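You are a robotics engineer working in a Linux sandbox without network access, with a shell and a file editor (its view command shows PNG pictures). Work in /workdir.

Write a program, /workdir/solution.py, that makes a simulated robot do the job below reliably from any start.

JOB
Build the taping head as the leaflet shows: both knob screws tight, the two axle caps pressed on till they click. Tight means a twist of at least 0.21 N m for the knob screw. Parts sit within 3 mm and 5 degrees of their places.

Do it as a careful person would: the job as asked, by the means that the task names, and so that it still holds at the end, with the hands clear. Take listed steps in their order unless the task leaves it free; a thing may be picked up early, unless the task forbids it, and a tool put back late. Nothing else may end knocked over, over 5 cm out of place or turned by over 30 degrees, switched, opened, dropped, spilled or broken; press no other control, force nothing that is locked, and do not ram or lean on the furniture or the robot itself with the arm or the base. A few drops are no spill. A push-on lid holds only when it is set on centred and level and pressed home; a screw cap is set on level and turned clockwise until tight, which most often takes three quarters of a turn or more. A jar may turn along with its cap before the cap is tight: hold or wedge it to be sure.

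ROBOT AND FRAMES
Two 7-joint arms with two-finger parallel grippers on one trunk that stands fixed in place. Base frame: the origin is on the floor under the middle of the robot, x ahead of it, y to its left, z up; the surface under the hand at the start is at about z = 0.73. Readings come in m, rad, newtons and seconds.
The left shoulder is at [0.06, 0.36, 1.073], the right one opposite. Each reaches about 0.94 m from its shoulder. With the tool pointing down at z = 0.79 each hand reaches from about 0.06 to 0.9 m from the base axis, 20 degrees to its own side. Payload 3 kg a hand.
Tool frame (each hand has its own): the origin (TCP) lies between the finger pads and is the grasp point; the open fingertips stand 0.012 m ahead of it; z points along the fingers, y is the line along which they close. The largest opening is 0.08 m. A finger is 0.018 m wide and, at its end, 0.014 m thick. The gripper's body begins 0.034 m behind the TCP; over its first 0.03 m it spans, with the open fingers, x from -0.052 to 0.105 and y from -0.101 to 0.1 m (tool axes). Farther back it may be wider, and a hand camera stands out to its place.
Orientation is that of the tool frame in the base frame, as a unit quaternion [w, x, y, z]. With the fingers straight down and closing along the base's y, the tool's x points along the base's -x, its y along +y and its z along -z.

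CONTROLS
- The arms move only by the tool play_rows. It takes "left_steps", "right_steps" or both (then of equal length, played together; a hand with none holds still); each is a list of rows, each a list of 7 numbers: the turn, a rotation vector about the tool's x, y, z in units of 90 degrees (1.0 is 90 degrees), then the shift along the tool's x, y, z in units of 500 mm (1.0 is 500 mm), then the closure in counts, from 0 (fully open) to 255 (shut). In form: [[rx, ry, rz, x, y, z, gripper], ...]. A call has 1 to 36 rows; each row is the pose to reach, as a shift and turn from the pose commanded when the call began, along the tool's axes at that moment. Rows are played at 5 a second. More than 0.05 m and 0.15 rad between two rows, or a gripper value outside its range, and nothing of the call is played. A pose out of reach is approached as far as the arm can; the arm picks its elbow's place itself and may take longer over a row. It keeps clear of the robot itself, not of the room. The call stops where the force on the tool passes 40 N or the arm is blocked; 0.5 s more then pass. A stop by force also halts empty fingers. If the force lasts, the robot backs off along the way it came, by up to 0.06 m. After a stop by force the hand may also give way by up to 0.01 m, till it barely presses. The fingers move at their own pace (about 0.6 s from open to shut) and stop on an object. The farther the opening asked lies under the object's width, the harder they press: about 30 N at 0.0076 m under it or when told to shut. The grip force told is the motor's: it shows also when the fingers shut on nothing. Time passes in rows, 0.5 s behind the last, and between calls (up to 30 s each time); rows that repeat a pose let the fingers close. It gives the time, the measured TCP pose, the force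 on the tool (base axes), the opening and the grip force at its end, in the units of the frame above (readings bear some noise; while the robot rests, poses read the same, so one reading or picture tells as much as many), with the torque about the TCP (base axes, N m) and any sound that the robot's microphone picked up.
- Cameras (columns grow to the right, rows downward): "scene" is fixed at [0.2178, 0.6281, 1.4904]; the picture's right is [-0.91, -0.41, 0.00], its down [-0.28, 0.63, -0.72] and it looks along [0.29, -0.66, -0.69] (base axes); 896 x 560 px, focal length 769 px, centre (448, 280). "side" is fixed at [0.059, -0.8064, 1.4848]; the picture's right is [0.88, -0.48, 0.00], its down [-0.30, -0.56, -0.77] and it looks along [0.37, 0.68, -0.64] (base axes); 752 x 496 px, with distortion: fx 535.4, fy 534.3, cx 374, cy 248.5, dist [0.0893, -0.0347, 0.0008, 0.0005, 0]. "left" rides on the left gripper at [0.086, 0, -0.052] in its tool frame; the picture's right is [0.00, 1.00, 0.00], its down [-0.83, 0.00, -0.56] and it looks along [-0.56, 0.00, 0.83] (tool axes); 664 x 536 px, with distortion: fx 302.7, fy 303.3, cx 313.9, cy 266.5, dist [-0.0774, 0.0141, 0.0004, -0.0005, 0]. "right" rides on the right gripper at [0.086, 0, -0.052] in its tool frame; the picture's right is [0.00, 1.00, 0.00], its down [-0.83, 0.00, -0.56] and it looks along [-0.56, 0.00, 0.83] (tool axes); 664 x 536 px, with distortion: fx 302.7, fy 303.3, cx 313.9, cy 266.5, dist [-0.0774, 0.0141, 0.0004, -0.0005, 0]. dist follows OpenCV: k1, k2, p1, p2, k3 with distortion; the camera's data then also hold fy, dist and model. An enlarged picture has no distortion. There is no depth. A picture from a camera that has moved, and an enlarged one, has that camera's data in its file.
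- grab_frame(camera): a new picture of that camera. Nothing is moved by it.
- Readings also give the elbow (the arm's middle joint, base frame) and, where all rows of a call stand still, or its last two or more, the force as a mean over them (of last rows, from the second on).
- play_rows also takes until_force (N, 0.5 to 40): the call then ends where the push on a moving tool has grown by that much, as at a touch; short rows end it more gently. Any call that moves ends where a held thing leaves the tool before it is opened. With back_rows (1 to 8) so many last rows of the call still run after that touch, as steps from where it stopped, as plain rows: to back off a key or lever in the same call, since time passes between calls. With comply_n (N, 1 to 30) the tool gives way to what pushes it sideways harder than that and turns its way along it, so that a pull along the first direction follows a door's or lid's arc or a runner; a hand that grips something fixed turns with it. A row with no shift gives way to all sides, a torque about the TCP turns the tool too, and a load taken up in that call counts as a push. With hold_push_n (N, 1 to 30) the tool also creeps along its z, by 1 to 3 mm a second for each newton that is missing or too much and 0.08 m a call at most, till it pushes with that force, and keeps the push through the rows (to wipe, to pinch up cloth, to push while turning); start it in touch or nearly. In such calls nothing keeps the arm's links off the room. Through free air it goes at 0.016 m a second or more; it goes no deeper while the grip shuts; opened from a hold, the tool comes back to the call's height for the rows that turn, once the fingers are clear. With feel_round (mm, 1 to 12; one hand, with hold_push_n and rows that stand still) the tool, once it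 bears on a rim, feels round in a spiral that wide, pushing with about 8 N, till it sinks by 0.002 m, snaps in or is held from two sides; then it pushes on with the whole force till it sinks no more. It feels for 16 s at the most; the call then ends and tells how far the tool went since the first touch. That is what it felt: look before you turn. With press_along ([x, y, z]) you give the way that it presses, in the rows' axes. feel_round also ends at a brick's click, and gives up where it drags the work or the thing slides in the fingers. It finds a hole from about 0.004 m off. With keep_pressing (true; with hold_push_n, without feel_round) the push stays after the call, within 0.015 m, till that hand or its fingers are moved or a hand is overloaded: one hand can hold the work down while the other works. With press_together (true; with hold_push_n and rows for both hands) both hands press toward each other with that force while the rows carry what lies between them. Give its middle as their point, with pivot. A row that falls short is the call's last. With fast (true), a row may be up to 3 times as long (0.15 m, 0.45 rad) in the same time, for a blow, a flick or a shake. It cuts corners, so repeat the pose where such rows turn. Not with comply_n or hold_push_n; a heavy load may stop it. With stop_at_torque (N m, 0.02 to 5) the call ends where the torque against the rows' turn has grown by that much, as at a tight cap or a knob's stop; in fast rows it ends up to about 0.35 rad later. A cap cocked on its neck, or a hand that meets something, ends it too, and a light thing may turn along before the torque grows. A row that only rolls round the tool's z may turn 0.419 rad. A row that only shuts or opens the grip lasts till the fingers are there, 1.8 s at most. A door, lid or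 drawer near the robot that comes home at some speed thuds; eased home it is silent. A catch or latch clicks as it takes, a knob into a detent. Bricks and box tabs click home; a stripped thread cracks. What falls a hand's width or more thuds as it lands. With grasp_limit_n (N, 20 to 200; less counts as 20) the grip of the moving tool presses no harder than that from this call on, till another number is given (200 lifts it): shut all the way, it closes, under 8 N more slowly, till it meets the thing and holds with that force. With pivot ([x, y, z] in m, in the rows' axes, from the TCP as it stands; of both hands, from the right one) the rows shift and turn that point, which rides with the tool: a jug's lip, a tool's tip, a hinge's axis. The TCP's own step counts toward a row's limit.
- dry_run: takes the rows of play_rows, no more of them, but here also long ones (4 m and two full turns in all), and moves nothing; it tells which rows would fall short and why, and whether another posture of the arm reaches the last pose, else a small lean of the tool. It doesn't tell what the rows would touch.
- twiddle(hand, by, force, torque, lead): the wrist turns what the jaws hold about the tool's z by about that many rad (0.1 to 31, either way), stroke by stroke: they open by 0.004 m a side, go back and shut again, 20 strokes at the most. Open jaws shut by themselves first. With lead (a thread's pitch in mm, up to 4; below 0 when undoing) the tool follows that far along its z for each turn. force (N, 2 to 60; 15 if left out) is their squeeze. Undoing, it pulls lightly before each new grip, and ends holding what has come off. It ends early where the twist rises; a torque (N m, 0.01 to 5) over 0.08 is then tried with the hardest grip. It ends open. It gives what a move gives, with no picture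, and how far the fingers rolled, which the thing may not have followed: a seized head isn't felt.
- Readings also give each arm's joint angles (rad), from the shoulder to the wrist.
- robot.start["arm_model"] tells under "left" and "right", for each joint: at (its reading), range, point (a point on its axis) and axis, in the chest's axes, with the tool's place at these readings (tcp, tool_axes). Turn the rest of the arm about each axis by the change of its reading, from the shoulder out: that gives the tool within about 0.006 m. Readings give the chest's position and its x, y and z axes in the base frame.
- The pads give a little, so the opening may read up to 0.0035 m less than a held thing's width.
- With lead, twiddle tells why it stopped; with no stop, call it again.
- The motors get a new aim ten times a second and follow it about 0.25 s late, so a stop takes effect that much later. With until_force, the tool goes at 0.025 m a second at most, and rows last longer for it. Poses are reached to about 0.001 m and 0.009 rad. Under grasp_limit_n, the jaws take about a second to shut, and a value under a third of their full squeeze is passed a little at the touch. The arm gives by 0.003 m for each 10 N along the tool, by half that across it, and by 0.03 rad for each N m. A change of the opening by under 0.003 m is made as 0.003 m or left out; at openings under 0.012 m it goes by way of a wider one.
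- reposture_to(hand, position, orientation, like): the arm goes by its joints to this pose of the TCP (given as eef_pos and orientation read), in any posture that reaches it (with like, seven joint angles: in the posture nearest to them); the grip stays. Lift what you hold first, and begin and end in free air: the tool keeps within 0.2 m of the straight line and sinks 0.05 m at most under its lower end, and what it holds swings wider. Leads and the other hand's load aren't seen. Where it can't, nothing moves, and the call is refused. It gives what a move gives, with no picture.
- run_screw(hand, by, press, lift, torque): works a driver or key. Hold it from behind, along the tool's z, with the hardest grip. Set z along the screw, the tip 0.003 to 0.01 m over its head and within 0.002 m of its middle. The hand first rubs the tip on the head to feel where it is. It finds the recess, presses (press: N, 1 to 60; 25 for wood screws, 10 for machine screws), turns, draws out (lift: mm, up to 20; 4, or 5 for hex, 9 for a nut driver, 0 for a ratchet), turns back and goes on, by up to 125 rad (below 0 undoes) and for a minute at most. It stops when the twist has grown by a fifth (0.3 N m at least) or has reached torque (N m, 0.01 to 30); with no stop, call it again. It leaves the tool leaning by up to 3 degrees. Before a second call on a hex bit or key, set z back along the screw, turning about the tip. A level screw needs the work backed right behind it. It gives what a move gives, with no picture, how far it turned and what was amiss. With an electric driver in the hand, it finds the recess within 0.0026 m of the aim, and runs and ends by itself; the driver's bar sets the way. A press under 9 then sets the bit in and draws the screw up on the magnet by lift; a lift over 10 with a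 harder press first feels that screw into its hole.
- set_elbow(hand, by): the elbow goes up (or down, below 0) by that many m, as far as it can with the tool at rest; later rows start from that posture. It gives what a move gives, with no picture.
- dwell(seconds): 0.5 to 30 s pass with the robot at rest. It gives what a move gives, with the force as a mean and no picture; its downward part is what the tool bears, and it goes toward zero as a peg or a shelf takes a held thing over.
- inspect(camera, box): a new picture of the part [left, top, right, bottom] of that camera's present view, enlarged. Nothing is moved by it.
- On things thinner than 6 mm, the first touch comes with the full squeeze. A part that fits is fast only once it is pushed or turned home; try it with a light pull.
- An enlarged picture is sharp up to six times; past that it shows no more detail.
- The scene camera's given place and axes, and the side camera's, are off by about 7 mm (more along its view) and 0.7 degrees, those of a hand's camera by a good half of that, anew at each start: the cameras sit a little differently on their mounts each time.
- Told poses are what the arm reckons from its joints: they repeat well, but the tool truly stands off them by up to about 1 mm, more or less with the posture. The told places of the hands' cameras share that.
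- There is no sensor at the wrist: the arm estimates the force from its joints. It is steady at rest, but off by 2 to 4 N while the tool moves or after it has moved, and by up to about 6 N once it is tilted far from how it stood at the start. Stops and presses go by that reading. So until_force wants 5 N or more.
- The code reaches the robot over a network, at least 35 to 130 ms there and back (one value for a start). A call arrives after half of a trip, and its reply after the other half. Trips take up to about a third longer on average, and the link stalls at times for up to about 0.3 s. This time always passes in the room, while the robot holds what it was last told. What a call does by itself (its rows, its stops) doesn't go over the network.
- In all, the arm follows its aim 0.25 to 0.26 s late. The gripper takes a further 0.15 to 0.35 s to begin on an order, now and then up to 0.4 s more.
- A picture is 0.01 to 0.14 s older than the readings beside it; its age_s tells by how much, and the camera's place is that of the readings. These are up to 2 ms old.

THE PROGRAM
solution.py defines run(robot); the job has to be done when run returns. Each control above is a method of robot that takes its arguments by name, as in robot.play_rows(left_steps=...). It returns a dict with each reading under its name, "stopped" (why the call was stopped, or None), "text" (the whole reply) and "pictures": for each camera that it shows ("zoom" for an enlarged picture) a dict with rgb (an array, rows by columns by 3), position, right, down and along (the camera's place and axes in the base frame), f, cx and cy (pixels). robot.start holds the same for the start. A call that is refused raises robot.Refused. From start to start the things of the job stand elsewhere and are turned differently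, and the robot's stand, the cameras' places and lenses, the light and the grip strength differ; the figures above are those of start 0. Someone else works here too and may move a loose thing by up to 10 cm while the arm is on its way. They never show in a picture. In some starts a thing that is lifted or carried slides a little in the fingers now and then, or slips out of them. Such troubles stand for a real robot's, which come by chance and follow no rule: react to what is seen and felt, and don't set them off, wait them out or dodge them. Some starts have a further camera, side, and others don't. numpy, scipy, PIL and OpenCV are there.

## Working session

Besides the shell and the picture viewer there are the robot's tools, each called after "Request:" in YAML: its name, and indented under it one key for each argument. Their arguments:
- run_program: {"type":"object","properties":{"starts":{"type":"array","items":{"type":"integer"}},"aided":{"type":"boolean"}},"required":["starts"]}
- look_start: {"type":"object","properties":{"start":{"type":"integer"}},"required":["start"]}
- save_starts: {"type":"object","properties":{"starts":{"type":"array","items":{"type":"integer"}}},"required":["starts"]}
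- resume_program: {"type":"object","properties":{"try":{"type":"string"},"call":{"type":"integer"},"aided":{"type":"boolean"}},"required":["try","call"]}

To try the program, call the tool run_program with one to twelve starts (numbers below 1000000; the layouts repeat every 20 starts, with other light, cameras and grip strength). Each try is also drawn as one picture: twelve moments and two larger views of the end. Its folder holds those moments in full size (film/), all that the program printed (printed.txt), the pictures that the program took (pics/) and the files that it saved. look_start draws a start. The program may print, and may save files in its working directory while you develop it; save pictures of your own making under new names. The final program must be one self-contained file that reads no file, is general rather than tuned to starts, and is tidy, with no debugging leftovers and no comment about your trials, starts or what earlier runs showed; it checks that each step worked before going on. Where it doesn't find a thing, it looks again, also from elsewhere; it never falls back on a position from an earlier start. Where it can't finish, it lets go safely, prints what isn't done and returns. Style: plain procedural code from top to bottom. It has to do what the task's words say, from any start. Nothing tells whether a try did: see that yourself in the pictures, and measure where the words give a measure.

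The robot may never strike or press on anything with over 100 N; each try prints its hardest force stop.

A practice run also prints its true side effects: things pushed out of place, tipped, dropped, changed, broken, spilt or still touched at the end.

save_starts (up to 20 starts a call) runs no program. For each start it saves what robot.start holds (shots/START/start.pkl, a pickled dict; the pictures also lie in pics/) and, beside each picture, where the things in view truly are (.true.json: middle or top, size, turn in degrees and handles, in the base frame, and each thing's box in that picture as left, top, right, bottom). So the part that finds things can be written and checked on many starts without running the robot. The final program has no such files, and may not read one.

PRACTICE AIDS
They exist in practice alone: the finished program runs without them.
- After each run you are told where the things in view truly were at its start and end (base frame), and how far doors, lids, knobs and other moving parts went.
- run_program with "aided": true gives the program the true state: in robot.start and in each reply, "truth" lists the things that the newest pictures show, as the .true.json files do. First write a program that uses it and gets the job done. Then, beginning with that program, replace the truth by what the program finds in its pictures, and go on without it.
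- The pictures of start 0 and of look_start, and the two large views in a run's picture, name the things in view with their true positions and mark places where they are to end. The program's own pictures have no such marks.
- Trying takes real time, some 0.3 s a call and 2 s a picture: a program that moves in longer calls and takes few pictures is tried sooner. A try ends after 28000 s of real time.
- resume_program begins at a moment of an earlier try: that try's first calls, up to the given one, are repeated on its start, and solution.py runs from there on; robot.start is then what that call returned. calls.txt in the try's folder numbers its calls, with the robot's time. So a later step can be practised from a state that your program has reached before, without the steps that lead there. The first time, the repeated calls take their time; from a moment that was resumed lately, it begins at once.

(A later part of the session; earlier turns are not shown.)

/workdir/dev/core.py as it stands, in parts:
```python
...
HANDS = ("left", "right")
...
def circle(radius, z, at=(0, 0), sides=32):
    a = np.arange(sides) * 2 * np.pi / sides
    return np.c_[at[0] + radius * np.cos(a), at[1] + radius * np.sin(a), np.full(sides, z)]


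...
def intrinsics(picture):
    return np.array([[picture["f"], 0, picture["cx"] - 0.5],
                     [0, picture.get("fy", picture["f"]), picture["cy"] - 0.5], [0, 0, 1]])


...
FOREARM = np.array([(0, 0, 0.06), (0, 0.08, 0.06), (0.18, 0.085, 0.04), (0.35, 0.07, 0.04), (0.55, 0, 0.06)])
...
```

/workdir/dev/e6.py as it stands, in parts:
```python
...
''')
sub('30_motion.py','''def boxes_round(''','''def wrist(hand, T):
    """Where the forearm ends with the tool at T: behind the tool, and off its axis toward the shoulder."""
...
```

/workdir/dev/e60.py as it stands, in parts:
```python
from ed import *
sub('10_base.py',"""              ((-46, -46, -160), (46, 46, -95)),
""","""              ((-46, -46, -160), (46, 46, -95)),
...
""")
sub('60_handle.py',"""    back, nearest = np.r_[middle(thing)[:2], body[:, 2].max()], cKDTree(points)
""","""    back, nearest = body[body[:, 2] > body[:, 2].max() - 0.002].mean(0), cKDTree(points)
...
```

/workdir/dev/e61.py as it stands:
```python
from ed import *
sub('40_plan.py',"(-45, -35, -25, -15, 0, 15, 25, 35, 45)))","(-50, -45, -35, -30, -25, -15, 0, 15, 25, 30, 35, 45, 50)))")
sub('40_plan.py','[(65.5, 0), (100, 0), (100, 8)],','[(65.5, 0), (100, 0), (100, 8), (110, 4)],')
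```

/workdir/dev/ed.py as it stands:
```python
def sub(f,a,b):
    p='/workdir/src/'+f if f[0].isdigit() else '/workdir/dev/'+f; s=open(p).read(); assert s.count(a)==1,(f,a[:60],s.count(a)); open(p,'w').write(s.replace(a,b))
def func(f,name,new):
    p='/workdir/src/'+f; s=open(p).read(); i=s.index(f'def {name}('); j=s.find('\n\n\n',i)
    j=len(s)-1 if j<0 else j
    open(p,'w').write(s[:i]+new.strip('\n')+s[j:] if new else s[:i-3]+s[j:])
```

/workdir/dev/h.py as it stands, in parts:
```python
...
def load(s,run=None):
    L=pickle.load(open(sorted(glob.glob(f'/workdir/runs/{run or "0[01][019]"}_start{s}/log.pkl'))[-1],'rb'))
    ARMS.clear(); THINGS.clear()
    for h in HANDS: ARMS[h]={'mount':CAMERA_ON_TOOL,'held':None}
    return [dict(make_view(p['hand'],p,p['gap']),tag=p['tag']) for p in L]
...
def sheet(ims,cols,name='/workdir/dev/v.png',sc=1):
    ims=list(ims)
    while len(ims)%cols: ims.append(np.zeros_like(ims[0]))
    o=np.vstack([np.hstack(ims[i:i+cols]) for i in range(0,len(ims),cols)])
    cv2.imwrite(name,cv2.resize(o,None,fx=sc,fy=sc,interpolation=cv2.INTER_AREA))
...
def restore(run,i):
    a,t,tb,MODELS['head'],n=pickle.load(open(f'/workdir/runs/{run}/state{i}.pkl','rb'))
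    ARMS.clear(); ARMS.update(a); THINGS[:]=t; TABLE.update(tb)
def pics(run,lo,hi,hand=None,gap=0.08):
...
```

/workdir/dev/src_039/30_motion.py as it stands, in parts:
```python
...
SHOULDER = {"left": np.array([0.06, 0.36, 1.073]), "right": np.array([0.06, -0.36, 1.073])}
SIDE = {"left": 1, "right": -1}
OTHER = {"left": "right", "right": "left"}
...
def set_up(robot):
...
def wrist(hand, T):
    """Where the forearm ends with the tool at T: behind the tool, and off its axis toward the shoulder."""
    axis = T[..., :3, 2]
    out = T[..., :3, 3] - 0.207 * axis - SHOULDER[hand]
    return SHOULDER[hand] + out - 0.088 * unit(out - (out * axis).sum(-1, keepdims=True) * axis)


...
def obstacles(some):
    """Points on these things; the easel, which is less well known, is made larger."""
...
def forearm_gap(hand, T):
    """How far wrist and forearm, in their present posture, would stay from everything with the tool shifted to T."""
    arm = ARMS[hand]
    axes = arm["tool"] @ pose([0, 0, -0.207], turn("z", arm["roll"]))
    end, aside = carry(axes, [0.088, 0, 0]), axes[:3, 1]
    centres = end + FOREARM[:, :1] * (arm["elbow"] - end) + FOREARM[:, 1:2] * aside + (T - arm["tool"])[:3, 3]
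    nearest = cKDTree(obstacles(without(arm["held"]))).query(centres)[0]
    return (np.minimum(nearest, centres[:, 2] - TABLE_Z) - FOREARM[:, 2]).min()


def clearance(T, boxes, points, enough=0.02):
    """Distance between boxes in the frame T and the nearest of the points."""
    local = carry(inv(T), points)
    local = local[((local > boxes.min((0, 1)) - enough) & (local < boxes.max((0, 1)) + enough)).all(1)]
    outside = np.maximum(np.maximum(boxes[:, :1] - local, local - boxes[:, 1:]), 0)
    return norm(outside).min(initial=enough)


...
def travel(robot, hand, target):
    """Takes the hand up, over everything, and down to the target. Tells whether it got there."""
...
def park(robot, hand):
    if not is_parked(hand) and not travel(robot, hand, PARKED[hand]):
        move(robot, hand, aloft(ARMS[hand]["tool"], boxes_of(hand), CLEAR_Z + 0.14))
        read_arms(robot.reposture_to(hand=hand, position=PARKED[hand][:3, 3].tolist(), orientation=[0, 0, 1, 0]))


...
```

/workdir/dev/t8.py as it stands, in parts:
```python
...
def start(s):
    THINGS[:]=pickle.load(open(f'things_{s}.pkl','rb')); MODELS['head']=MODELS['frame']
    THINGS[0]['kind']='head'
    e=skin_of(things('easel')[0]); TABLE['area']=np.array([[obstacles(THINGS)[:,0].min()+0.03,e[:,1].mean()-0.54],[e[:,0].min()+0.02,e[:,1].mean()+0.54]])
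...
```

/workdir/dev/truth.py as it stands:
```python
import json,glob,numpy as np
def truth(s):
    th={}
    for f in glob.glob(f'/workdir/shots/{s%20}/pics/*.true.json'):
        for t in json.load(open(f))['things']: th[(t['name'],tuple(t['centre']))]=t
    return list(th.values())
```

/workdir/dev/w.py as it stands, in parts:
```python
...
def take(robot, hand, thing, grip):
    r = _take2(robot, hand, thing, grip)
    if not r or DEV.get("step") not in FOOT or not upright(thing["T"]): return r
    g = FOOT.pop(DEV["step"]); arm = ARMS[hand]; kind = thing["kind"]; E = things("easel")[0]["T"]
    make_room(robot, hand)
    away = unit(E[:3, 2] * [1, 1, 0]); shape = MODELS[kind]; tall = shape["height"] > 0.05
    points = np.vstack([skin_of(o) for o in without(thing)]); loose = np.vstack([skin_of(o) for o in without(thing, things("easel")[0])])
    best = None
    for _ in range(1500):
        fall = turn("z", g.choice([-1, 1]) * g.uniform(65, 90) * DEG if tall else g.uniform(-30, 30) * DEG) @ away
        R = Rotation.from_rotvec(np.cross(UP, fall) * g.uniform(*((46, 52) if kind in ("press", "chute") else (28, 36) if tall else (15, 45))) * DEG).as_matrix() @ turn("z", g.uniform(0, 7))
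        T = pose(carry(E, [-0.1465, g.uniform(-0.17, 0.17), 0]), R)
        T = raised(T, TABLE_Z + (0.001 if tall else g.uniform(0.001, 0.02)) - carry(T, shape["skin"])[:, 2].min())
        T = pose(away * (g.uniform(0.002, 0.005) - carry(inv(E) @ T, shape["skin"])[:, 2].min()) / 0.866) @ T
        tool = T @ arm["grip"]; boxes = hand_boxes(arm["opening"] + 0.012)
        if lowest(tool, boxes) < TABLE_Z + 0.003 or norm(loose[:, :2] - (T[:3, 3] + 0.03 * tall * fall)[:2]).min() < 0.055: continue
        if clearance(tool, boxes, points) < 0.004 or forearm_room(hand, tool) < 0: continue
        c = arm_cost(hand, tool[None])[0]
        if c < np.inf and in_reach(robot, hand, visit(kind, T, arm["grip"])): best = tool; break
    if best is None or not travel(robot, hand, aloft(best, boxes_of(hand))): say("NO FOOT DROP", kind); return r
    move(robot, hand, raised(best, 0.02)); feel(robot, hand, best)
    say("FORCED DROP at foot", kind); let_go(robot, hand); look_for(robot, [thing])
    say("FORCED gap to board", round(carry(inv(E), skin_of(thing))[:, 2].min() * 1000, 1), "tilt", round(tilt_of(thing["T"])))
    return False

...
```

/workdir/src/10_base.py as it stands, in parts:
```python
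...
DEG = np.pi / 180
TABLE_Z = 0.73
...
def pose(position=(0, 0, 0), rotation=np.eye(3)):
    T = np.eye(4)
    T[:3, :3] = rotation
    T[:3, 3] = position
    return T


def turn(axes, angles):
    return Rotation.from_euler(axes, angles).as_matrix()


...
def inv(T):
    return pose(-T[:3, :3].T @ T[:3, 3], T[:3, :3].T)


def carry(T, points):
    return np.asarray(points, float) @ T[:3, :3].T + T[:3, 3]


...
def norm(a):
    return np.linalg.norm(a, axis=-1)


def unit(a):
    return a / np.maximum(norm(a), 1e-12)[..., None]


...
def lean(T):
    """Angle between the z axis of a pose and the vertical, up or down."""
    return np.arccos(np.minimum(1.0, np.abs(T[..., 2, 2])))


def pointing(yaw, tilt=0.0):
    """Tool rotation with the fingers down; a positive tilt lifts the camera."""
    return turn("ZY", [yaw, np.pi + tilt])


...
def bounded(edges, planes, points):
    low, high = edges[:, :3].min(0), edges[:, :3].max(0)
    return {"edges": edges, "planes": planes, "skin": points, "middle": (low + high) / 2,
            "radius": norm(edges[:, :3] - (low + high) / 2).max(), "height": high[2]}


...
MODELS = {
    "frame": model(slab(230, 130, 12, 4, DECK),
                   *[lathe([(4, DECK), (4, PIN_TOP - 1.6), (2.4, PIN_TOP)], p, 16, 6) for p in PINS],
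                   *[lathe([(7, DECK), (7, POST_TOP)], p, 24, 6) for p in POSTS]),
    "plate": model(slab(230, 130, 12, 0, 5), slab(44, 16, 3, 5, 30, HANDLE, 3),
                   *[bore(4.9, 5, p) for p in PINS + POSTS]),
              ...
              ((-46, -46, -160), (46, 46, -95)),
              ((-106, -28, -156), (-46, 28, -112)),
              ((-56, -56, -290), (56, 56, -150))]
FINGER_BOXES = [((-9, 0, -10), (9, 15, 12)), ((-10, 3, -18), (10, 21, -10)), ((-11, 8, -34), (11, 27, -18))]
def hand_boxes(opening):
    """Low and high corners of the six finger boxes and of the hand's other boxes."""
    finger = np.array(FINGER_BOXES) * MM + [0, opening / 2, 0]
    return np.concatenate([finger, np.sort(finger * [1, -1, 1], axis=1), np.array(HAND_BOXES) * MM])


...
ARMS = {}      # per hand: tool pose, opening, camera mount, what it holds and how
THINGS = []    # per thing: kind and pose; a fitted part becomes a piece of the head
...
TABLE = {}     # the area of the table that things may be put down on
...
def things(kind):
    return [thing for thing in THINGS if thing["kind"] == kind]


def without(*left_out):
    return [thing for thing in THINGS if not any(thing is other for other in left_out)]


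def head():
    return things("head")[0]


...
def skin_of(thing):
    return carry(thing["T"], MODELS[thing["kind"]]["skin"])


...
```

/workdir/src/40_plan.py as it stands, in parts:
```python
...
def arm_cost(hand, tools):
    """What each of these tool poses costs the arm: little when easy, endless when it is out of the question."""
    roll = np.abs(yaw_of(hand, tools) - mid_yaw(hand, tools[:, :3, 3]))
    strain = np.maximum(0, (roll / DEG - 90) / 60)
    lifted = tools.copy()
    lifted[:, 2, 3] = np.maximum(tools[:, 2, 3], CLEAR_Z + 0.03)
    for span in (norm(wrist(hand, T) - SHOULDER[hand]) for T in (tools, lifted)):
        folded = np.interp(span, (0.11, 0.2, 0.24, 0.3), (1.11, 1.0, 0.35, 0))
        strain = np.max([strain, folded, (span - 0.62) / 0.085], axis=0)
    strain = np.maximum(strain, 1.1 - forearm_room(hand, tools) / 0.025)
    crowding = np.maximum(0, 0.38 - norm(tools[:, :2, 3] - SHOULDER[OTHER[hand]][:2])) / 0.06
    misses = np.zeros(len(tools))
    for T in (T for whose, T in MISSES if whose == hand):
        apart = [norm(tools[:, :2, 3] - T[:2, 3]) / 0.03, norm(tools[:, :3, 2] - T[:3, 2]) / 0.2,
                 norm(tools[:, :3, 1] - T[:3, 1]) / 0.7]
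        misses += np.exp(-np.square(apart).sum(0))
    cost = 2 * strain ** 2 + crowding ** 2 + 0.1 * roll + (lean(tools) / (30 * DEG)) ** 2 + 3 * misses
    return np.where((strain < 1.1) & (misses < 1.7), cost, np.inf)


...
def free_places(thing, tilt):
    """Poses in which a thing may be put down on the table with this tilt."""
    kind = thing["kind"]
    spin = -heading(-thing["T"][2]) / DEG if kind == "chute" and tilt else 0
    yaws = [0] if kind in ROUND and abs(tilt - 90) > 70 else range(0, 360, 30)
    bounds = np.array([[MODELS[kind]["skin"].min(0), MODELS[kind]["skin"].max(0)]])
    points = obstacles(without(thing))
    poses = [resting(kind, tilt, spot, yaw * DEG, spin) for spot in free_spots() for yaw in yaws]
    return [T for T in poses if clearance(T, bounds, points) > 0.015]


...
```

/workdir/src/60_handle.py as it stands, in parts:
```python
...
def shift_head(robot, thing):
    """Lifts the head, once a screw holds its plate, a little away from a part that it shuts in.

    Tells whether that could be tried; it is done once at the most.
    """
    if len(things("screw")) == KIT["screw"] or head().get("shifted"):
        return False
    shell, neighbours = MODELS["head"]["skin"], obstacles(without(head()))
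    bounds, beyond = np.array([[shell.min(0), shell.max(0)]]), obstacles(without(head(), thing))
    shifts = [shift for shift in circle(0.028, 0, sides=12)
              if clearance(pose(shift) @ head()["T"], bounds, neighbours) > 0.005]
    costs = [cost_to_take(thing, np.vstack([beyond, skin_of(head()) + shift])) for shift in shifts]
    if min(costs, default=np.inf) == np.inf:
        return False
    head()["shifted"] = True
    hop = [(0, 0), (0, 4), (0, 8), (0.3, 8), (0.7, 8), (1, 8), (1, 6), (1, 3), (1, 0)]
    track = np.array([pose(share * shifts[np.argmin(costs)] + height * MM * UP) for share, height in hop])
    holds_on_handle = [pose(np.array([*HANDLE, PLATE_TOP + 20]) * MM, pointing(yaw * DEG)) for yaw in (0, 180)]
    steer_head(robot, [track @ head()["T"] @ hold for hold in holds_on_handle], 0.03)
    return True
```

```bash
cd /workdir/dev; cat > t56.py <<'EOF'
from h import *
S=pickle.load(open(sorted(glob.glob('/workdir/shots/*/start.pkl'))[0],'rb'))
for h in HANDS:
    m=S['arm_model'][h]
    print(h)
    for j in range(7): print('  ',m['at'][j],m['range'][j],np.array(m['point'][j]),np.array(m['axis'][j]))
    print(m['tcp'],m['tool_axes'])
print([ (f.split('/')[-2], list(pickle.load(open(f,'rb'))['pictures'])) for f in sorted(glob.glob('/workdir/shots/*/start.pkl'))[:6]])
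EOF
python t56.py
```

```text
left
   0.15289 [-2.86234, 2.86234] [0.06 0.36 0.  ] [ 0.  0. -1.]
   0.02967 [-1.72788, 1.72788] [0.06 0.36 0.  ] [0.152 0.988 0.   ]
   0.09809 [-2.86234, 2.86234] [0.069 0.359 0.316] [-0.029  0.004 -1.   ]
   2.06961 [0.10472, 3.03687] [0.149 0.338 0.313] [ 0.248  0.969 -0.003]
   -0.00384 [-2.86234, 2.86234] [0.511 0.245 0.191] [-0.836  0.216  0.504]
   1.04423 [-0.57596, 3.12414] [0.511 0.245 0.191] [0.25  0.968 0.001]
   0.25185 [-3.64774, 2.07694] [0.596 0.223 0.084] [ 0.002 -0.001  1.   ]
[0.5955, 0.2233, -0.0161] [[-1.0, 0.001, 0.0017], [0.001, 1.0, 0.0009], [-0.0017, 0.0009, -1.0]]
right
   0.02426 [-2.86234, 2.86234] [ 0.06 -0.36  0.  ] [0. 0. 1.]
   -0.15568 [-1.72788, 1.72788] [ 0.06 -0.36  0.  ] [-0.024  1.     0.   ]
   0.01553 [-2.86234, 2.86234] [ 0.011 -0.361  0.312] [-0.155 -0.004  0.988]
   2.32234 [0.10472, 3.03687] [ 0.092 -0.358  0.325] [-0.04   0.999 -0.002]
   0.00297 [-2.86234, 2.86234] [ 0.456 -0.344  0.178] [ 0.827  0.031 -0.561]
   0.97424 [-0.57596, 3.12414] [ 0.456 -0.344  0.178] [-0.038  0.999  0.   ]
   0.03822 [-3.64774, 2.07694] [ 0.544 -0.341  0.071] [ 0.001  0.    -1.   ]
[0.5444, -0.3405, -0.0292] [[-1.0, 0.0003, -0.0007], [0.0003, 1.0, 0.0001], [0.0007, 0.0001, -1.0]]
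[('0', ['scene', 'right', 'left', 'side']), ('1', ['scene', 'right', 'left', 'side']), ('10', ['scene', 'right', 'left', 'side']), ('11', ['scene', 'right', 'left', 'side']), ('12', ['scene', 'right', 'left', 'side']), ('13', ['scene', 'right', 'left', 'side'])]
```

```bash
cd /workdir/dev; cat > t57.py <<'EOF'
from h import *
ims=[]
for s in ('0','11'):
  S=pickle.load(open(f'/workdir/shots/{s}/start.pkl','rb'))
  for cam in ('scene','side'):
    p=S['pictures'][cam]; K=intrinsics(p); im=p['rgb'][:,:,::-1].copy()
    if p.get('dist') is not None: im=cv2.undistort(im,K,np.array(p['dist'],float))
    pad=150; im=cv2.copyMakeBorder(im,0,560-im.shape[0],0,896-im.shape[1],cv2.BORDER_CONSTANT)
    R=np.array([p['right'],p['down'],p['along']]); C=np.array(p['position'])
    for h in HANDS:
        m=S['arm_model'][h]; end=np.array(m['point'][5])+[0,0,1.073]; el=np.array(m['point'][3])+[0,0,1.073]; ax=np.array(m['axis'][5])
        for sg,col in ((1,(0,0,255)),(-1,(255,0,0))):
            for a,b,r in FOREARM:
                c=end+a*(el-end)+sg*b*ax; x=K@R@(c-C)
                if x[2]>0.05: cv2.circle(im,tuple((x[:2]/x[2]).astype(int)),int(K[0,0]*r/x[2]),col if b else (0,200,0),1)
    ims.append(im)
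sheet(ims,2,sc=0.85)
EOF
python t57.py
```

```text
(no output)
```

View /workdir/dev/v.png

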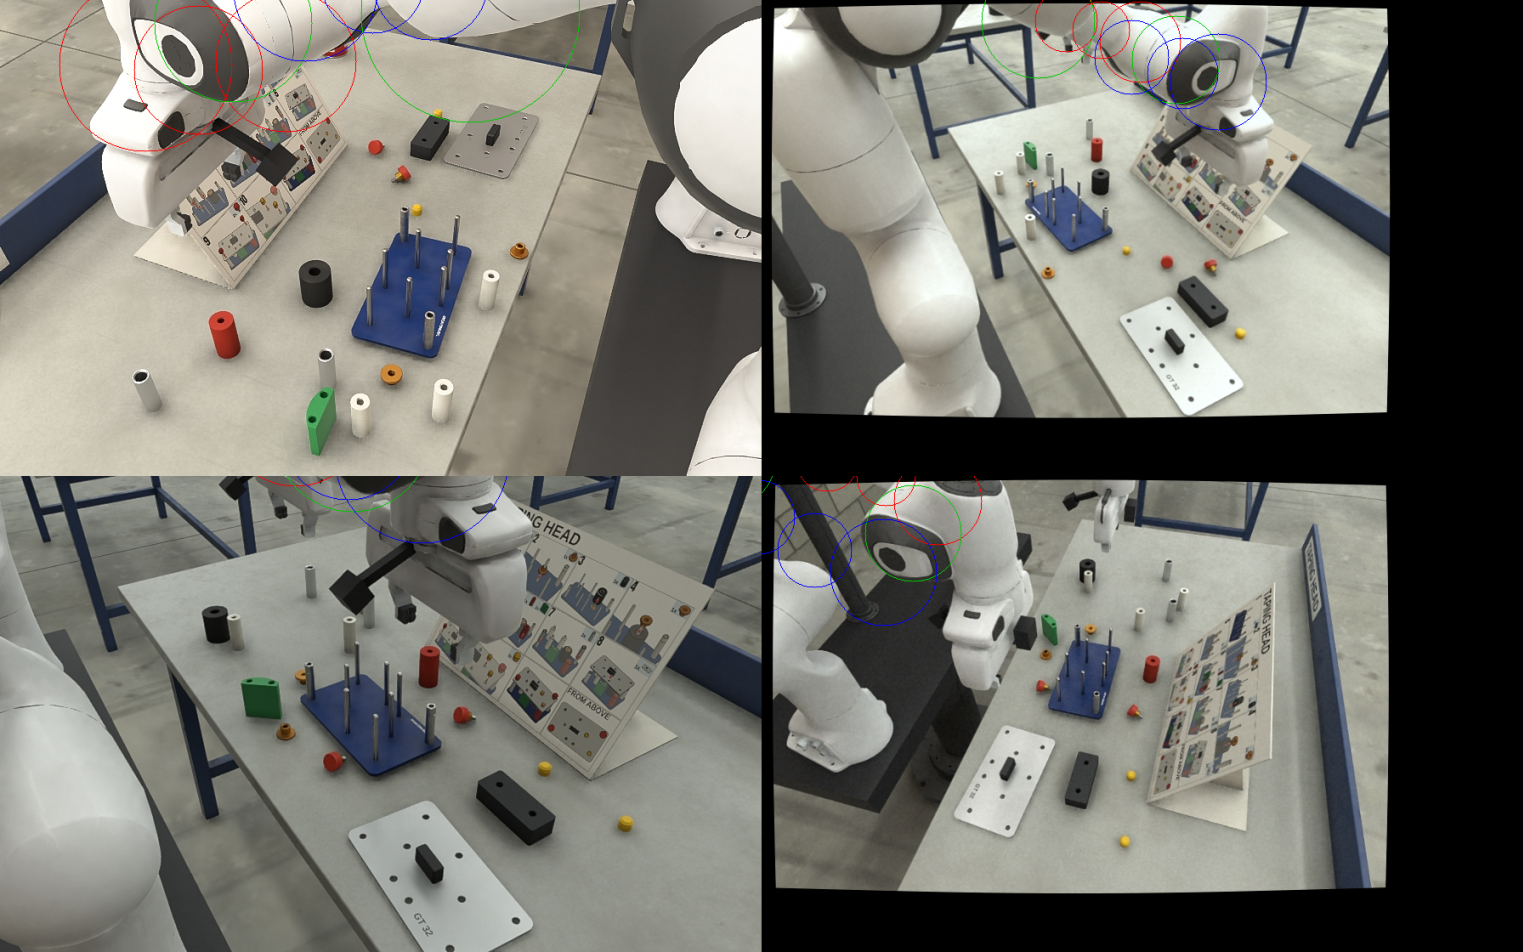

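```bash
cd /workdir/dev; cp -r ../src src_042; cat ed.py; python - <<'EOF'
from ed import *
sub('10_base.py','''              ((-106, -28, -156), (-46, 28, -112)),
''','')
sub('30_motion.py','''turn("z", arm["roll"]))
    end, aside = carry(axes, [0.088, 0, 0]), axes[:3, 1]''','''turn("z", SIDE[hand] * arm["roll"]))
    end, aside = carry(axes, [0.088, 0, 0]), -SIDE[hand] * axes[:3, 1]''')
EOF
cat > e72.py <<'EOF'
import pickle
def run(robot):
    set_up(robot)
    out=[]
    for hand in HANDS:
        s=SIDE[hand]
        park(robot,OTHER[hand])
        for p,yaw,tilt in (([0.5,0.0,0.9],0,0),([0.55,-s*0.05,0.9],s*90,50),([0.55,-s*0.05,0.9],-s*90,50),([0.62,s*0.0,0.9],0,-50)):
            print(travel(robot,hand,pose(p,pointing(yaw*DEG,tilt*DEG))))
            for cam in ('scene','side'):
                out.append((hand,robot.grab_frame(camera=cam)['pictures'][cam],{k:ARMS[hand][k] for k in ('tool','roll','elbow')}))
    pickle.dump(out,open('shape.pkl','wb'))
EOF
python build.py e72.py; cat > t58.py <<'EOF'
from h import *
for f in sorted(glob.glob('/workdir/runs/0*/leant*.pkl')):
    hand,A,T,MODELS['head'],q=pickle.load(open(f,'rb'))
    ARMS.clear(); ARMS.update(A); THINGS[:]=T
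    arm=ARMS[hand]
    axes = arm["tool"] @ pose([0, 0, -0.207], turn("z", SIDE[hand]*arm["roll"]))
    end, aside = carry(axes, [0.088, 0, 0]), -SIDE[hand]*axes[:3, 1]
    centres = end + FOREARM[:, :1] * (arm["elbow"] - end) + FOREARM[:, 1:2] * aside
    print(f[-26:],hand,'len',norm(end-arm['elbow']).round(3),'gap',round(forearm_gap(hand,arm['tool']),3),'table',centres[:,2]-TABLE_Z-FOREARM[:,2],'tool',arm['tool'][:3,3],round(lean(arm['tool'])/DEG))
    for t in THINGS:
        if t is arm['held']: continue
        P=skin_of(t); d=cKDTree(P).query(centres)[0]-FOREARM[:,2]
        c=clearance(arm['tool'],hand_boxes(arm['opening'])[6:],P,0.05)
        if d.min()<0.03 or c<0.02:
            L=carry(inv(arm['tool']),P); B=hand_boxes(0.02)[6:]
            o=norm(np.maximum(np.maximum(B[:,:1]-L,L-B[:,1:]),0)); k,i=np.unravel_index(o.argmin(),o.shape)
            print('    ',t['kind'],d,'hand',round(c,3),k,L[i])
EOF
python t58.py
```

```text
def sub(f,a,b):
    p='/workdir/src/'+f if f[0].isdigit() else '/workdir/dev/'+f; s=open(p).read(); assert s.count(a)==1,(f,a[:60],s.count(a)); open(p,'w').write(s.replace(a,b))
def func(f,name,new):
    p='/workdir/src/'+f; s=open(p).read(); i=s.index(f'def {name}('); j=s.find('\n\n\n',i)
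    j=len(s)-1 if j<0 else j
    open(p,'w').write(s[:i]+new.strip('\n')+s[j:] if new else s[:i-3]+s[j:])
/039_start163/leant320.pkl left len 0.393 gap -0.007 table [0.111 0.069 0.113 0.145 0.191] tool [0.869 0.022 0.776] 40
     head [ 0.034 -0.007  0.037  0.094  0.167] hand 0.043 5 [-0.098  0.063 -0.148]
     chute [0.045 0.016 0.073 0.126 0.183] hand 0.05 5 [-0.11  -0.076 -0.119]
/039_start163/leant385.pkl left len 0.393 gap -0.01 table [0.113 0.075 0.122 0.156 0.202] tool [0.851 0.019 0.764] 36
     head [ 0.031 -0.01   0.047  0.104  0.174] hand 0.035 5 [-0.088 -0.023 -0.136]
     chute [0.048 0.029 0.089 0.14  0.192] hand 0.05 4 [-0.094 -0.086 -0.107]
/039_start163/leant386.pkl left len 0.393 gap -0.01 table [0.113 0.075 0.122 0.156 0.202] tool [0.851 0.019 0.764] 36
     head [ 0.031 -0.01   0.047  0.104  0.174] hand 0.035 5 [-0.088 -0.023 -0.136]
     chute [0.048 0.029 0.089 0.14  0.192] hand 0.05 4 [-0.094 -0.086 -0.107]
/039_start163/leant387.pkl left len 0.393 gap 0.092 table [0.222 0.185 0.228 0.259 0.3  ] tool [0.851 0.019 0.874] 35
/042_start161/leant925.pkl right len 0.393 gap -0.014 table [0.095 0.093 0.159 0.203 0.235] tool [ 0.683 -0.155  0.772] 37
     head [-0.014  0.008  0.05   0.093  0.151] hand 0.028 5 [ 0.077  0.075 -0.161]
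/042_start161/leant926.pkl right len 0.392 gap -0.014 table [0.095 0.093 0.159 0.203 0.235] tool [ 0.683 -0.155  0.772] 37
     head [-0.014  0.008  0.051  0.093  0.151] hand 0.029 5 [ 0.077  0.076 -0.161]
/042_start161/leant927.pkl right len 0.393 gap 0.103 table [0.212 0.206 0.261 0.296 0.32 ] tool [ 0.683 -0.155  0.889] 37
042_start175/leant1108.pkl right len 0.392 gap -0.023 table [0.138 0.09  0.13  0.161 0.209] tool [ 0.613 -0.497  0.747] 43
     easel [ 0.056 -0.009  0.013  0.078  0.169] hand 0.05 5 [-0.023  0.135 -0.314]
```

Request:
run_program:
  starts: [0]

```text
start 0: the program ran to its end; ended at 42 s after 34 calls; force stops 0; side effects: none; picture: runs/045_start0/film.png
truly, at the start (base frame, m): head frame middle [0.445, -0.008, 0.778], turned -85.0 degrees; spacer sleeve middle [0.491, 0.192, 0.764], turned -99.0 degrees; spacer sleeve middle [0.689, 0.316, 0.764], turned 137.0 degrees; guide roller middle [0.421, 0.236, 0.763], turned 148.0 degrees; guide roller middle [0.336, -0.032, 0.763], turned -83.0 degrees; guide roller middle [0.335, 0.174, 0.763], turned 112.0 degrees; wiper roller middle [0.649, 0.198, 0.763], turned -75.0 degrees; press roller middle [0.58, 0.057, 0.758], turned -97.0 degrees; flanged bush middle [0.321, -0.161, 0.739], turned 178.0 degrees; flanged bush middle [0.415, 0.152, 0.739], turned -76.0 degrees; tape chute middle [0.466, 0.263, 0.763], turned -85.0 degrees; cover plate middle [0.455, -0.454, 0.746], turned -92.0 degrees; knob screw middle [0.648, -0.326, 0.74], turned -102.0 degrees; knob screw middle [0.575, -0.257, 0.74], turned 71.0 degrees; axle cap middle [0.512, -0.185, 0.738], turned 26.0 degrees; axle cap middle [0.583, -0.485, 0.738], turned -34.0 degrees
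truly, at the end (base frame, m): head frame middle [0.445, -0.008, 0.778], turned -85.0 degrees; spacer sleeve middle [0.491, 0.192, 0.764], turned -99.0 degrees; spacer sleeve middle [0.689, 0.316, 0.764], turned 137.0 degrees; guide roller middle [0.421, 0.236, 0.763], turned 148.0 degrees; guide roller middle [0.336, -0.032, 0.763], turned -83.0 degrees; guide roller middle [0.335, 0.174, 0.763], turned 112.0 degrees; wiper roller middle [0.649, 0.198, 0.763], turned -75.0 degrees; press roller middle [0.58, 0.057, 0.758], turned -97.0 degrees; flanged bush middle [0.321, -0.161, 0.739], turned 178.0 degrees; flanged bush middle [0.415, 0.152, 0.739], turned -76.0 degrees; tape chute middle [0.466, 0.263, 0.763], turned -85.0 degrees; cover plate middle [0.455, -0.454, 0.746], turned -92.0 degrees; knob screw middle [0.648, -0.326, 0.74], turned -102.0 degrees; knob screw middle [0.575, -0.257, 0.74], turned 71.0 degrees; axle cap middle [0.512, -0.185, 0.738], turned 26.0 degrees; axle cap middle [0.583, -0.485, 0.738], turned -34.0 degrees
True
True
False
True
True
True
False
True
```

```bash
cd /workdir/dev; cat > t59.py <<'EOF'
from h import *
ims=[]
out=pickle.load(open('/workdir/runs/045_start0/shape.pkl','rb'))
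for k in (0,1,3,6,8,9,10,15):
    hand,p,arm=out[k]
    K=intrinsics(p); im=p['rgb'][:,:,::-1].copy()
    if p.get('dist') is not None: im=cv2.undistort(im,K,np.array(p['dist'],float))
    im=cv2.copyMakeBorder(im,0,560-im.shape[0],0,896-im.shape[1],cv2.BORDER_CONSTANT)
    R=np.array([p['right'],p['down'],p['along']]); C=np.array(p['position'])
    axes = arm["tool"] @ pose([0, 0, -0.207], turn("z", SIDE[hand]*arm["roll"]))
    end, aside = carry(axes, [0.088, 0, 0]), -SIDE[hand]*axes[:3, 1]
    centres = end + FOREARM[:, :1] * (arm["elbow"] - end) + FOREARM[:, 1:2] * aside
    for c,r in zip(centres,FOREARM[:,2]):
        x=K@R@(c-C)
        if x[2]>0.05: cv2.circle(im,tuple((x[:2]/x[2]).astype(int)),int(K[0,0]*r/x[2]),(0,0,255),2)
    ims.append(im[:420,100:800])
sheet(ims,2,sc=0.9)
EOF
python t59.py
```

```text
(no output)
```

View /workdir/dev/v.png

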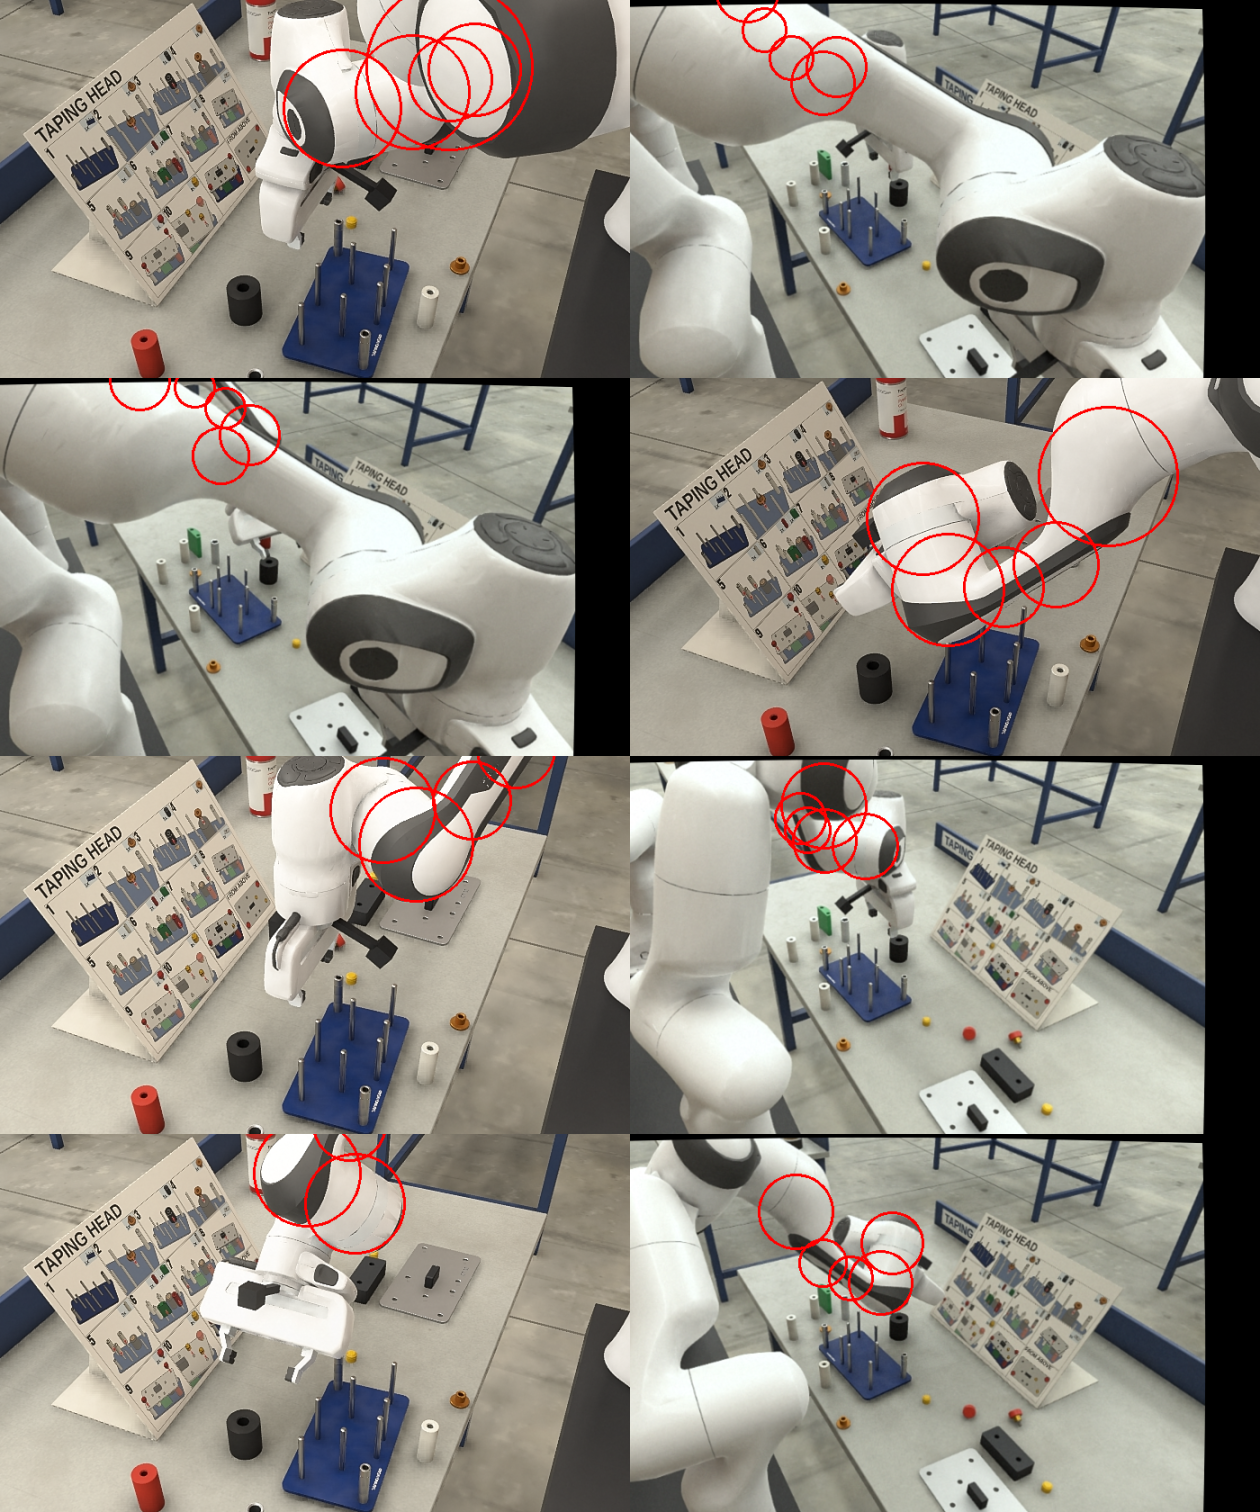

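```bash
cd /workdir/dev; python - <<'EOF'
from ed import *
sub('10_base.py','''"radius": norm(edges[:, :3] - (low + high) / 2).max(), "height": high[2]}''','''"radius": norm(edges[:, :3] - (low + high) / 2).max(), "height": high[2], "box": np.array([[low, high]])}''')
func('30_motion.py','forearm_room','''
def distance_to(thing, points):
    """How far the points are from the box that encloses a thing."""
    (low, high), local = MODELS[thing["kind"]]["box"][0], carry(inv(thing["T"]), points)
    return norm(local - np.clip(local, low, high))


def forearm_room(hand, T):
    """How far the wrist and the forearm stay from the easel, which is tall enough to meet them in any posture."""
    end, room = wrist(hand, T), np.inf
    for easel, (back, girth) in itertools.product(things("easel"), ((0, 0.15), (0.15, 0.09))):
        room = np.minimum(room, distance_to(easel, end + back * unit(SHOULDER[hand] - end)) - girth)
    return room
''')
sub('40_plan.py','''    misses = np.zeros(len(tools))
''','''    nearest = np.min([distance_to(thing, wrist(hand, tools)) for thing in without(ARMS[hand]["held"])], axis=0)
    crowding += np.maximum(0, 0.06 + 0.08 * np.sin(lean(tools)) - nearest) / 0.05
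    misses = np.zeros(len(tools))
''')
sub('40_plan.py','''    bounds = np.array([[MODELS[kind]["skin"].min(0), MODELS[kind]["skin"].max(0)]])
''','')
sub('40_plan.py','''clearance(T, bounds, points) > 0.015''','''clearance(T, MODELS[kind]["box"], points) > 0.015''')
sub('60_handle.py','''    shell, neighbours = MODELS["head"]["skin"], obstacles(without(head()))
    bounds, beyond = np.array([[shell.min(0), shell.max(0)]]), obstacles(without(head(), thing))
''','''    neighbours, beyond = obstacles(without(head())), obstacles(without(head(), thing))
''')
sub('60_handle.py','''head()["T"], bounds, neighbours)''','''head()["T"], MODELS["head"]["box"], neighbours)''')
sub('h.py',"    ARMS.clear(); ARMS.update(a); THINGS[:]=t; TABLE.update(tb)","    ARMS.clear(); ARMS.update(a); THINGS[:]=t; TABLE.update(tb); m=MODELS['head']; MODELS['head']=bounded(m['edges'],m['planes'],m['skin'])")
EOF
python build.py; cat t52.py; sed -n 120,260p w.py
```

```text
from h import *
import sys
full=list(core.HAND_BOXES); old=[b for b in full if b[0][0]!=-106]
core.in_reach=lambda *a: True
core.make_room=lambda *a: None
core.is_parked=lambda h: False
core.rake=lambda *a: False
core.shift_head=lambda *a: False
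core.tip_frame=lambda *a: False
core.blockers=lambda t: []
CASES=(('040_start172',0,20),('040_start175',4,130),('040_start177',7,250),('040_start183',2,75))
if len(sys.argv)>2: exec(sys.argv[2])
STEP={'lower bush':0,'upper bush':2,'screw':12,'cap':14,'press':1,'guide':5,'wiper':6,'chute':7,'sleeve':9}
def chain(run,kind,rest,spot,yaw):
    i=STEP[kind]; restore(run,i); t=things(kind)[0]; THINGS[:]=[x for x in THINGS if x is t or x['kind']!=kind]
    s=free_spots()[spot]; t['T']=resting(kind,rest[0],s,yaw*DEG,rest[1]); k,place,stop=STEPS[i]; out=[]
    for n in range(6):
        try: th,hand,tool,goals,host=next_move(None,kind,raised(pose(np.array(place)*MM),stop*MM))
        except Trouble: return out+['FAIL']
        grip=inv(th['T'])@tool; r=rated(kind,goals,grip,obstacles(without(th)))[hand]; G=r[0][1]
        out.append(f"{np.sign(tool[2,0])*lean(tool)/DEG:.0f}>{np.sign((G@grip)[2,0])*lean(G@grip)/DEG:.0f}@{tilt_of(G):.0f}h{(carry(G,MODELS[kind]['skin'])[:,2].min()-0.73)*1000:.0f}")
        if host is head(): return out
        if host: t['T']=G; continue
        tl=tilt_of(G); rs=max([x[0] for x in RESTS[kind] if x[0]<=tl+3])
        spin=-heading(-G[2])/DEG if kind=='chute' and rs else 0
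        t['T']=resting(kind,rs,carry(G,MODELS[kind]['middle'])[:2],heading(G[:3,2]) if rs else heading(G[:3,0]),spin)
    return out+['LONG']
for kind in sys.argv[1].split(','):
    for rest in RESTS[kind]:
        if rest[0]==0 and kind!='screw': continue
        for run,spot,yaw in CASES:
            res=[]; t0=time.time()
            for B in (full,):
                core.HAND_BOXES[:]=B; res.append(chain(run,kind,rest,spot,yaw))
            print(kind,rest[:2],run[-3:],res[0],round(time.time()-t0),flush=True)
    return goal
_lower = lower
def lower(robot, hand, goal, hole):
    r = _lower(robot, hand, goal, hole); say("lowered", r, ((ARMS[hand]["held"]["T"][:3, 3] - goal[:3, 3]) / MM).round(1)); return r
_travel = travel
def travel(robot, hand, target):
    r = _travel(robot, hand, target)
    if not r: say("travel FAILED", hand, brief(target), "at", brief(ARMS[hand]["tool"]))
    return r
_find = find
def find(kind, *a, **k):
    r = _find(kind, *a, **k)
    if DEV.get("step") is not None:
        pickle.dump((kind, [{q: v[q] for q in v if q != "hsv"} for v in a[0][:3]], a[1:], ARMS, MODELS["head"], DEV["truth"]), open(f"find{DEV['calls']}.pkl", "wb"))
    say("find", kind, [f"{middle(t).round(3)} {t['share']:.2f}/{t['score']:.2f} t{tilt_of(t['T']):.0f}" for t in r[:5]])
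    if DEV.get("step") is not None: say("   truly", [(t["centre"], t["tilt"]) for t in DEV["truth"] if KINDS.get(t["name"], "?") in kind])
    return r
_fit_part = fit_part
def fit_part(robot, kind, place, drop):
    i = STEPS.index((kind, place, drop))
    if RESUME and i < RESUME[1]: return
    if STOP_AFTER is not None and i > STOP_AFTER: return
    pickle.dump((ARMS, THINGS, TABLE, MODELS["head"], DEV["calls"]), open(f"state{i}.pkl", "wb"))
    say(f"===== step {i} {kind}"); DEV["step"] = i
    try: _fit_part(robot, kind, place, drop)
    except Trouble:
        pickle.dump((ARMS, THINGS, TABLE, MODELS["head"], DEV["calls"]), open("state99.pkl", "wb")); raise
_run, _set_up, _take_stock = run, set_up, take_stock
def set_up(robot):
    if not RESUME: return _set_up(robot)
    a, t, tb, MODELS["head"], DEV["calls"] = pickle.load(open(f"/workdir/runs/{RESUME[0]}/state{RESUME[1]}.pkl", "rb"))
    ARMS.update(a); THINGS[:] = t; TABLE.update(tb)
_fetch_early = fetch_early
def fetch_early(robot):
    if not RESUME: _fetch_early(robot)
def take_stock(robot):
    if not RESUME: _take_stock(robot)
def run(robot):
    try: _run(Proxy(robot))
    except Exception:
        say(traceback.format_exc()); _print(traceback.format_exc()[-700:])
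    say("end")
DROPSETS = []
_su = set_up
def set_up(robot):
    if DROPSETS:
        DROPS.update(DROPSETS[int(sum(robot.start["left_joint angles"]) * 1000) % len(DROPSETS)]); say("DROPS", DROPS)
    _su(robot)
RANDOM_DROPS = 0
_su2 = set_up
def set_up(robot):
    if RANDOM_DROPS:
        g = np.random.default_rng(int(robot.start["pictures"]["left"]["rgb"].sum()) % 100000)
        steps = set(g.choice(15, RANDOM_DROPS, replace=False).tolist()) | ({10} if g.random() < 0.5 else set())
        for i in steps: DROPS[i] = float(round(g.uniform(0.2, 0.9), 2)) if g.random() < 0.55 or i == 10 else (float(g.choice([0, 0, 15, -15])), round(g.uniform(0.03, 0.13), 3))
        say("DROPS", DROPS)
    _su2(robot)
LATE_DROPS = 0
_su3 = set_up
def set_up(robot):
    if LATE_DROPS:
        g = np.random.default_rng(int(robot.start["pictures"]["left"]["rgb"].sum()) % 100000)
        steps = set((8 + g.choice(7, LATE_DROPS, replace=False)).tolist()) | {int(g.choice([4, 5])), int(g.choice([12, 14]))}
        for i in steps: DROPS[i] = float(round(g.uniform(0.3, 1.0), 2)) if g.random() < 0.7 else (float(g.choice([0, 0, 15, -15])), round(g.uniform(0.03, 0.13), 3))
        say("DROPS", DROPS)
    _su3(robot)
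FORCE = False
_grips_for = grips_for
def grips_for(kind, T, askew=False):
    g = _grips_for(kind, T, askew)
    return [x for x in g if abs(x[0, 1]) > 0.9] if FORCE and kind == "chute" and upright(T) and DEV.get("step") == 7 else g
_fp2 = fit_part
def fit_part(robot, kind, place, drop):
    if FORCE and STEPS.index((kind, place, drop)) == 12: shift_head(robot, things("cap")[0])
    _fp2(robot, kind, place, drop)

FOOT_DROPS = 0
FOOT = {}
_su4 = set_up
def set_up(robot):
    if FOOT_DROPS:
        g = np.random.default_rng(int(robot.start["pictures"]["left"]["rgb"].sum()) % 100000)
        for i in g.choice([0, 1, 2, 3, 5, 6, 7, 8, 9, 12, 13, 14], FOOT_DROPS, replace=False).tolist(): FOOT[i] = g
        say("FOOT", list(FOOT))
    _su4(robot)
_take2 = take
def take(robot, hand, thing, grip):
    r = _take2(robot, hand, thing, grip)
    if not r or DEV.get("step") not in FOOT or not upright(thing["T"]): return r
    g = FOOT.pop(DEV["step"]); arm = ARMS[hand]; kind = thing["kind"]; E = things("easel")[0]["T"]
    make_room(robot, hand)
    away = unit(E[:3, 2] * [1, 1, 0]); shape = MODELS[kind]; tall = shape["height"] > 0.05
    points = np.vstack([skin_of(o) for o in without(thing)]); loose = np.vstack([skin_of(o) for o in without(thing, things("easel")[0])])
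    best = None
    for _ in range(1500):
        fall = turn("z", g.choice([-1, 1]) * g.uniform(65, 90) * DEG if tall else g.uniform(-30, 30) * DEG) @ away
        R = Rotation.from_rotvec(np.cross(UP, fall) * g.uniform(*((46, 52) if kind in ("press", "chute") else (28, 36) if tall else (15, 45))) * DEG).as_matrix() @ turn("z", g.uniform(0, 7))
        T = pose(carry(E, [-0.1465, g.uniform(-0.17, 0.17), 0]), R)
        T = raised(T, TABLE_Z + (0.001 if tall else g.uniform(0.001, 0.02)) - carry(T, shape["skin"])[:, 2].min())
        T = pose(away * (g.uniform(0.002, 0.005) - carry(inv(E) @ T, shape["skin"])[:, 2].min()) / 0.866) @ T
        tool = T @ arm["grip"]; boxes = hand_boxes(arm["opening"] + 0.012)
        if lowest(tool, boxes) < TABLE_Z + 0.003 or norm(loose[:, :2] - (T[:3, 3] + 0.03 * tall * fall)[:2]).min() < 0.055: continue
        if clearance(tool, boxes, points) < 0.004 or forearm_room(hand, tool) < 0: continue
        c = arm_cost(hand, tool[None])[0]
        if c < np.inf and in_reach(robot, hand, visit(kind, T, arm["grip"])): best = tool; break
    if best is None or not travel(robot, hand, aloft(best, boxes_of(hand))): say("NO FOOT DROP", kind); return r
    move(robot, hand, raised(best, 0.02)); feel(robot, hand, best)
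    say("FORCED DROP at foot", kind); let_go(robot, hand); look_for(robot, [thing])
    say("FORCED gap to board", round(carry(inv(E), skin_of(thing))[:, 2].min() * 1000, 1), "tilt", round(tilt_of(thing["T"])))
    return False

_approach = approach
def approach(robot, ways, opening, points):
    r = _approach(robot, ways, opening, points)
    say("approach", r and (r[0], brief(r[1][0]), "z", r[1][0][:3, 2].round(2), "d", (r[1][-1] - r[1][0])[:2, 3].round(3))); return r
_play = play
def play(robot, hand, poses, *a, **k):
    r = _play(robot, hand, poses, *a, **k)
    if things("easel"):
        g = forearm_gap(hand, ARMS[hand]["tool"])
        if g < 0.025 or "leant" in r["text"]:
            say("FOREARM", hand, round(g, 3), "LEANT" * ("leant" in r["text"]), brief(ARMS[hand]["tool"]))
            if "leant" in r["text"]: pickle.dump((hand, ARMS, THINGS, MODELS["head"], r[hand + "_joint angles"]), open(f"leant{DEV['calls']}.pkl", "wb"))
    return r
_hover = hover
def hover(robot, hand, T):
    r = _hover(robot, hand, T); g = forearm_gap(hand, T)
    if not r or g < 0.04: say("HOVER", hand, r, round(g, 3), brief(T))
    return r

TOPPLE = []
EXTRA = 2
_fe5 = fetch_early
def fetch_early(robot):
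    _fe5(robot)
    if not TOPPLE: return
    g = np.random.default_rng(int(robot.start["pictures"]["left"]["rgb"].sum()) % 100000)
    extra = [("press", 0, (70,)), ("cap", 0, (70, 160)), ("upper bush", 0, (62, 135)), ("wiper", 0, (70,)), ("lower bush", 0, (70, 118.5)), ("chute", 0, (70,))]
    DEV["step"] = -1
    for kind, k, tilts in TOPPLE + [extra[i] for i in g.choice(len(extra), EXTRA, replace=False)]:
        thing = things(kind)[k]
```

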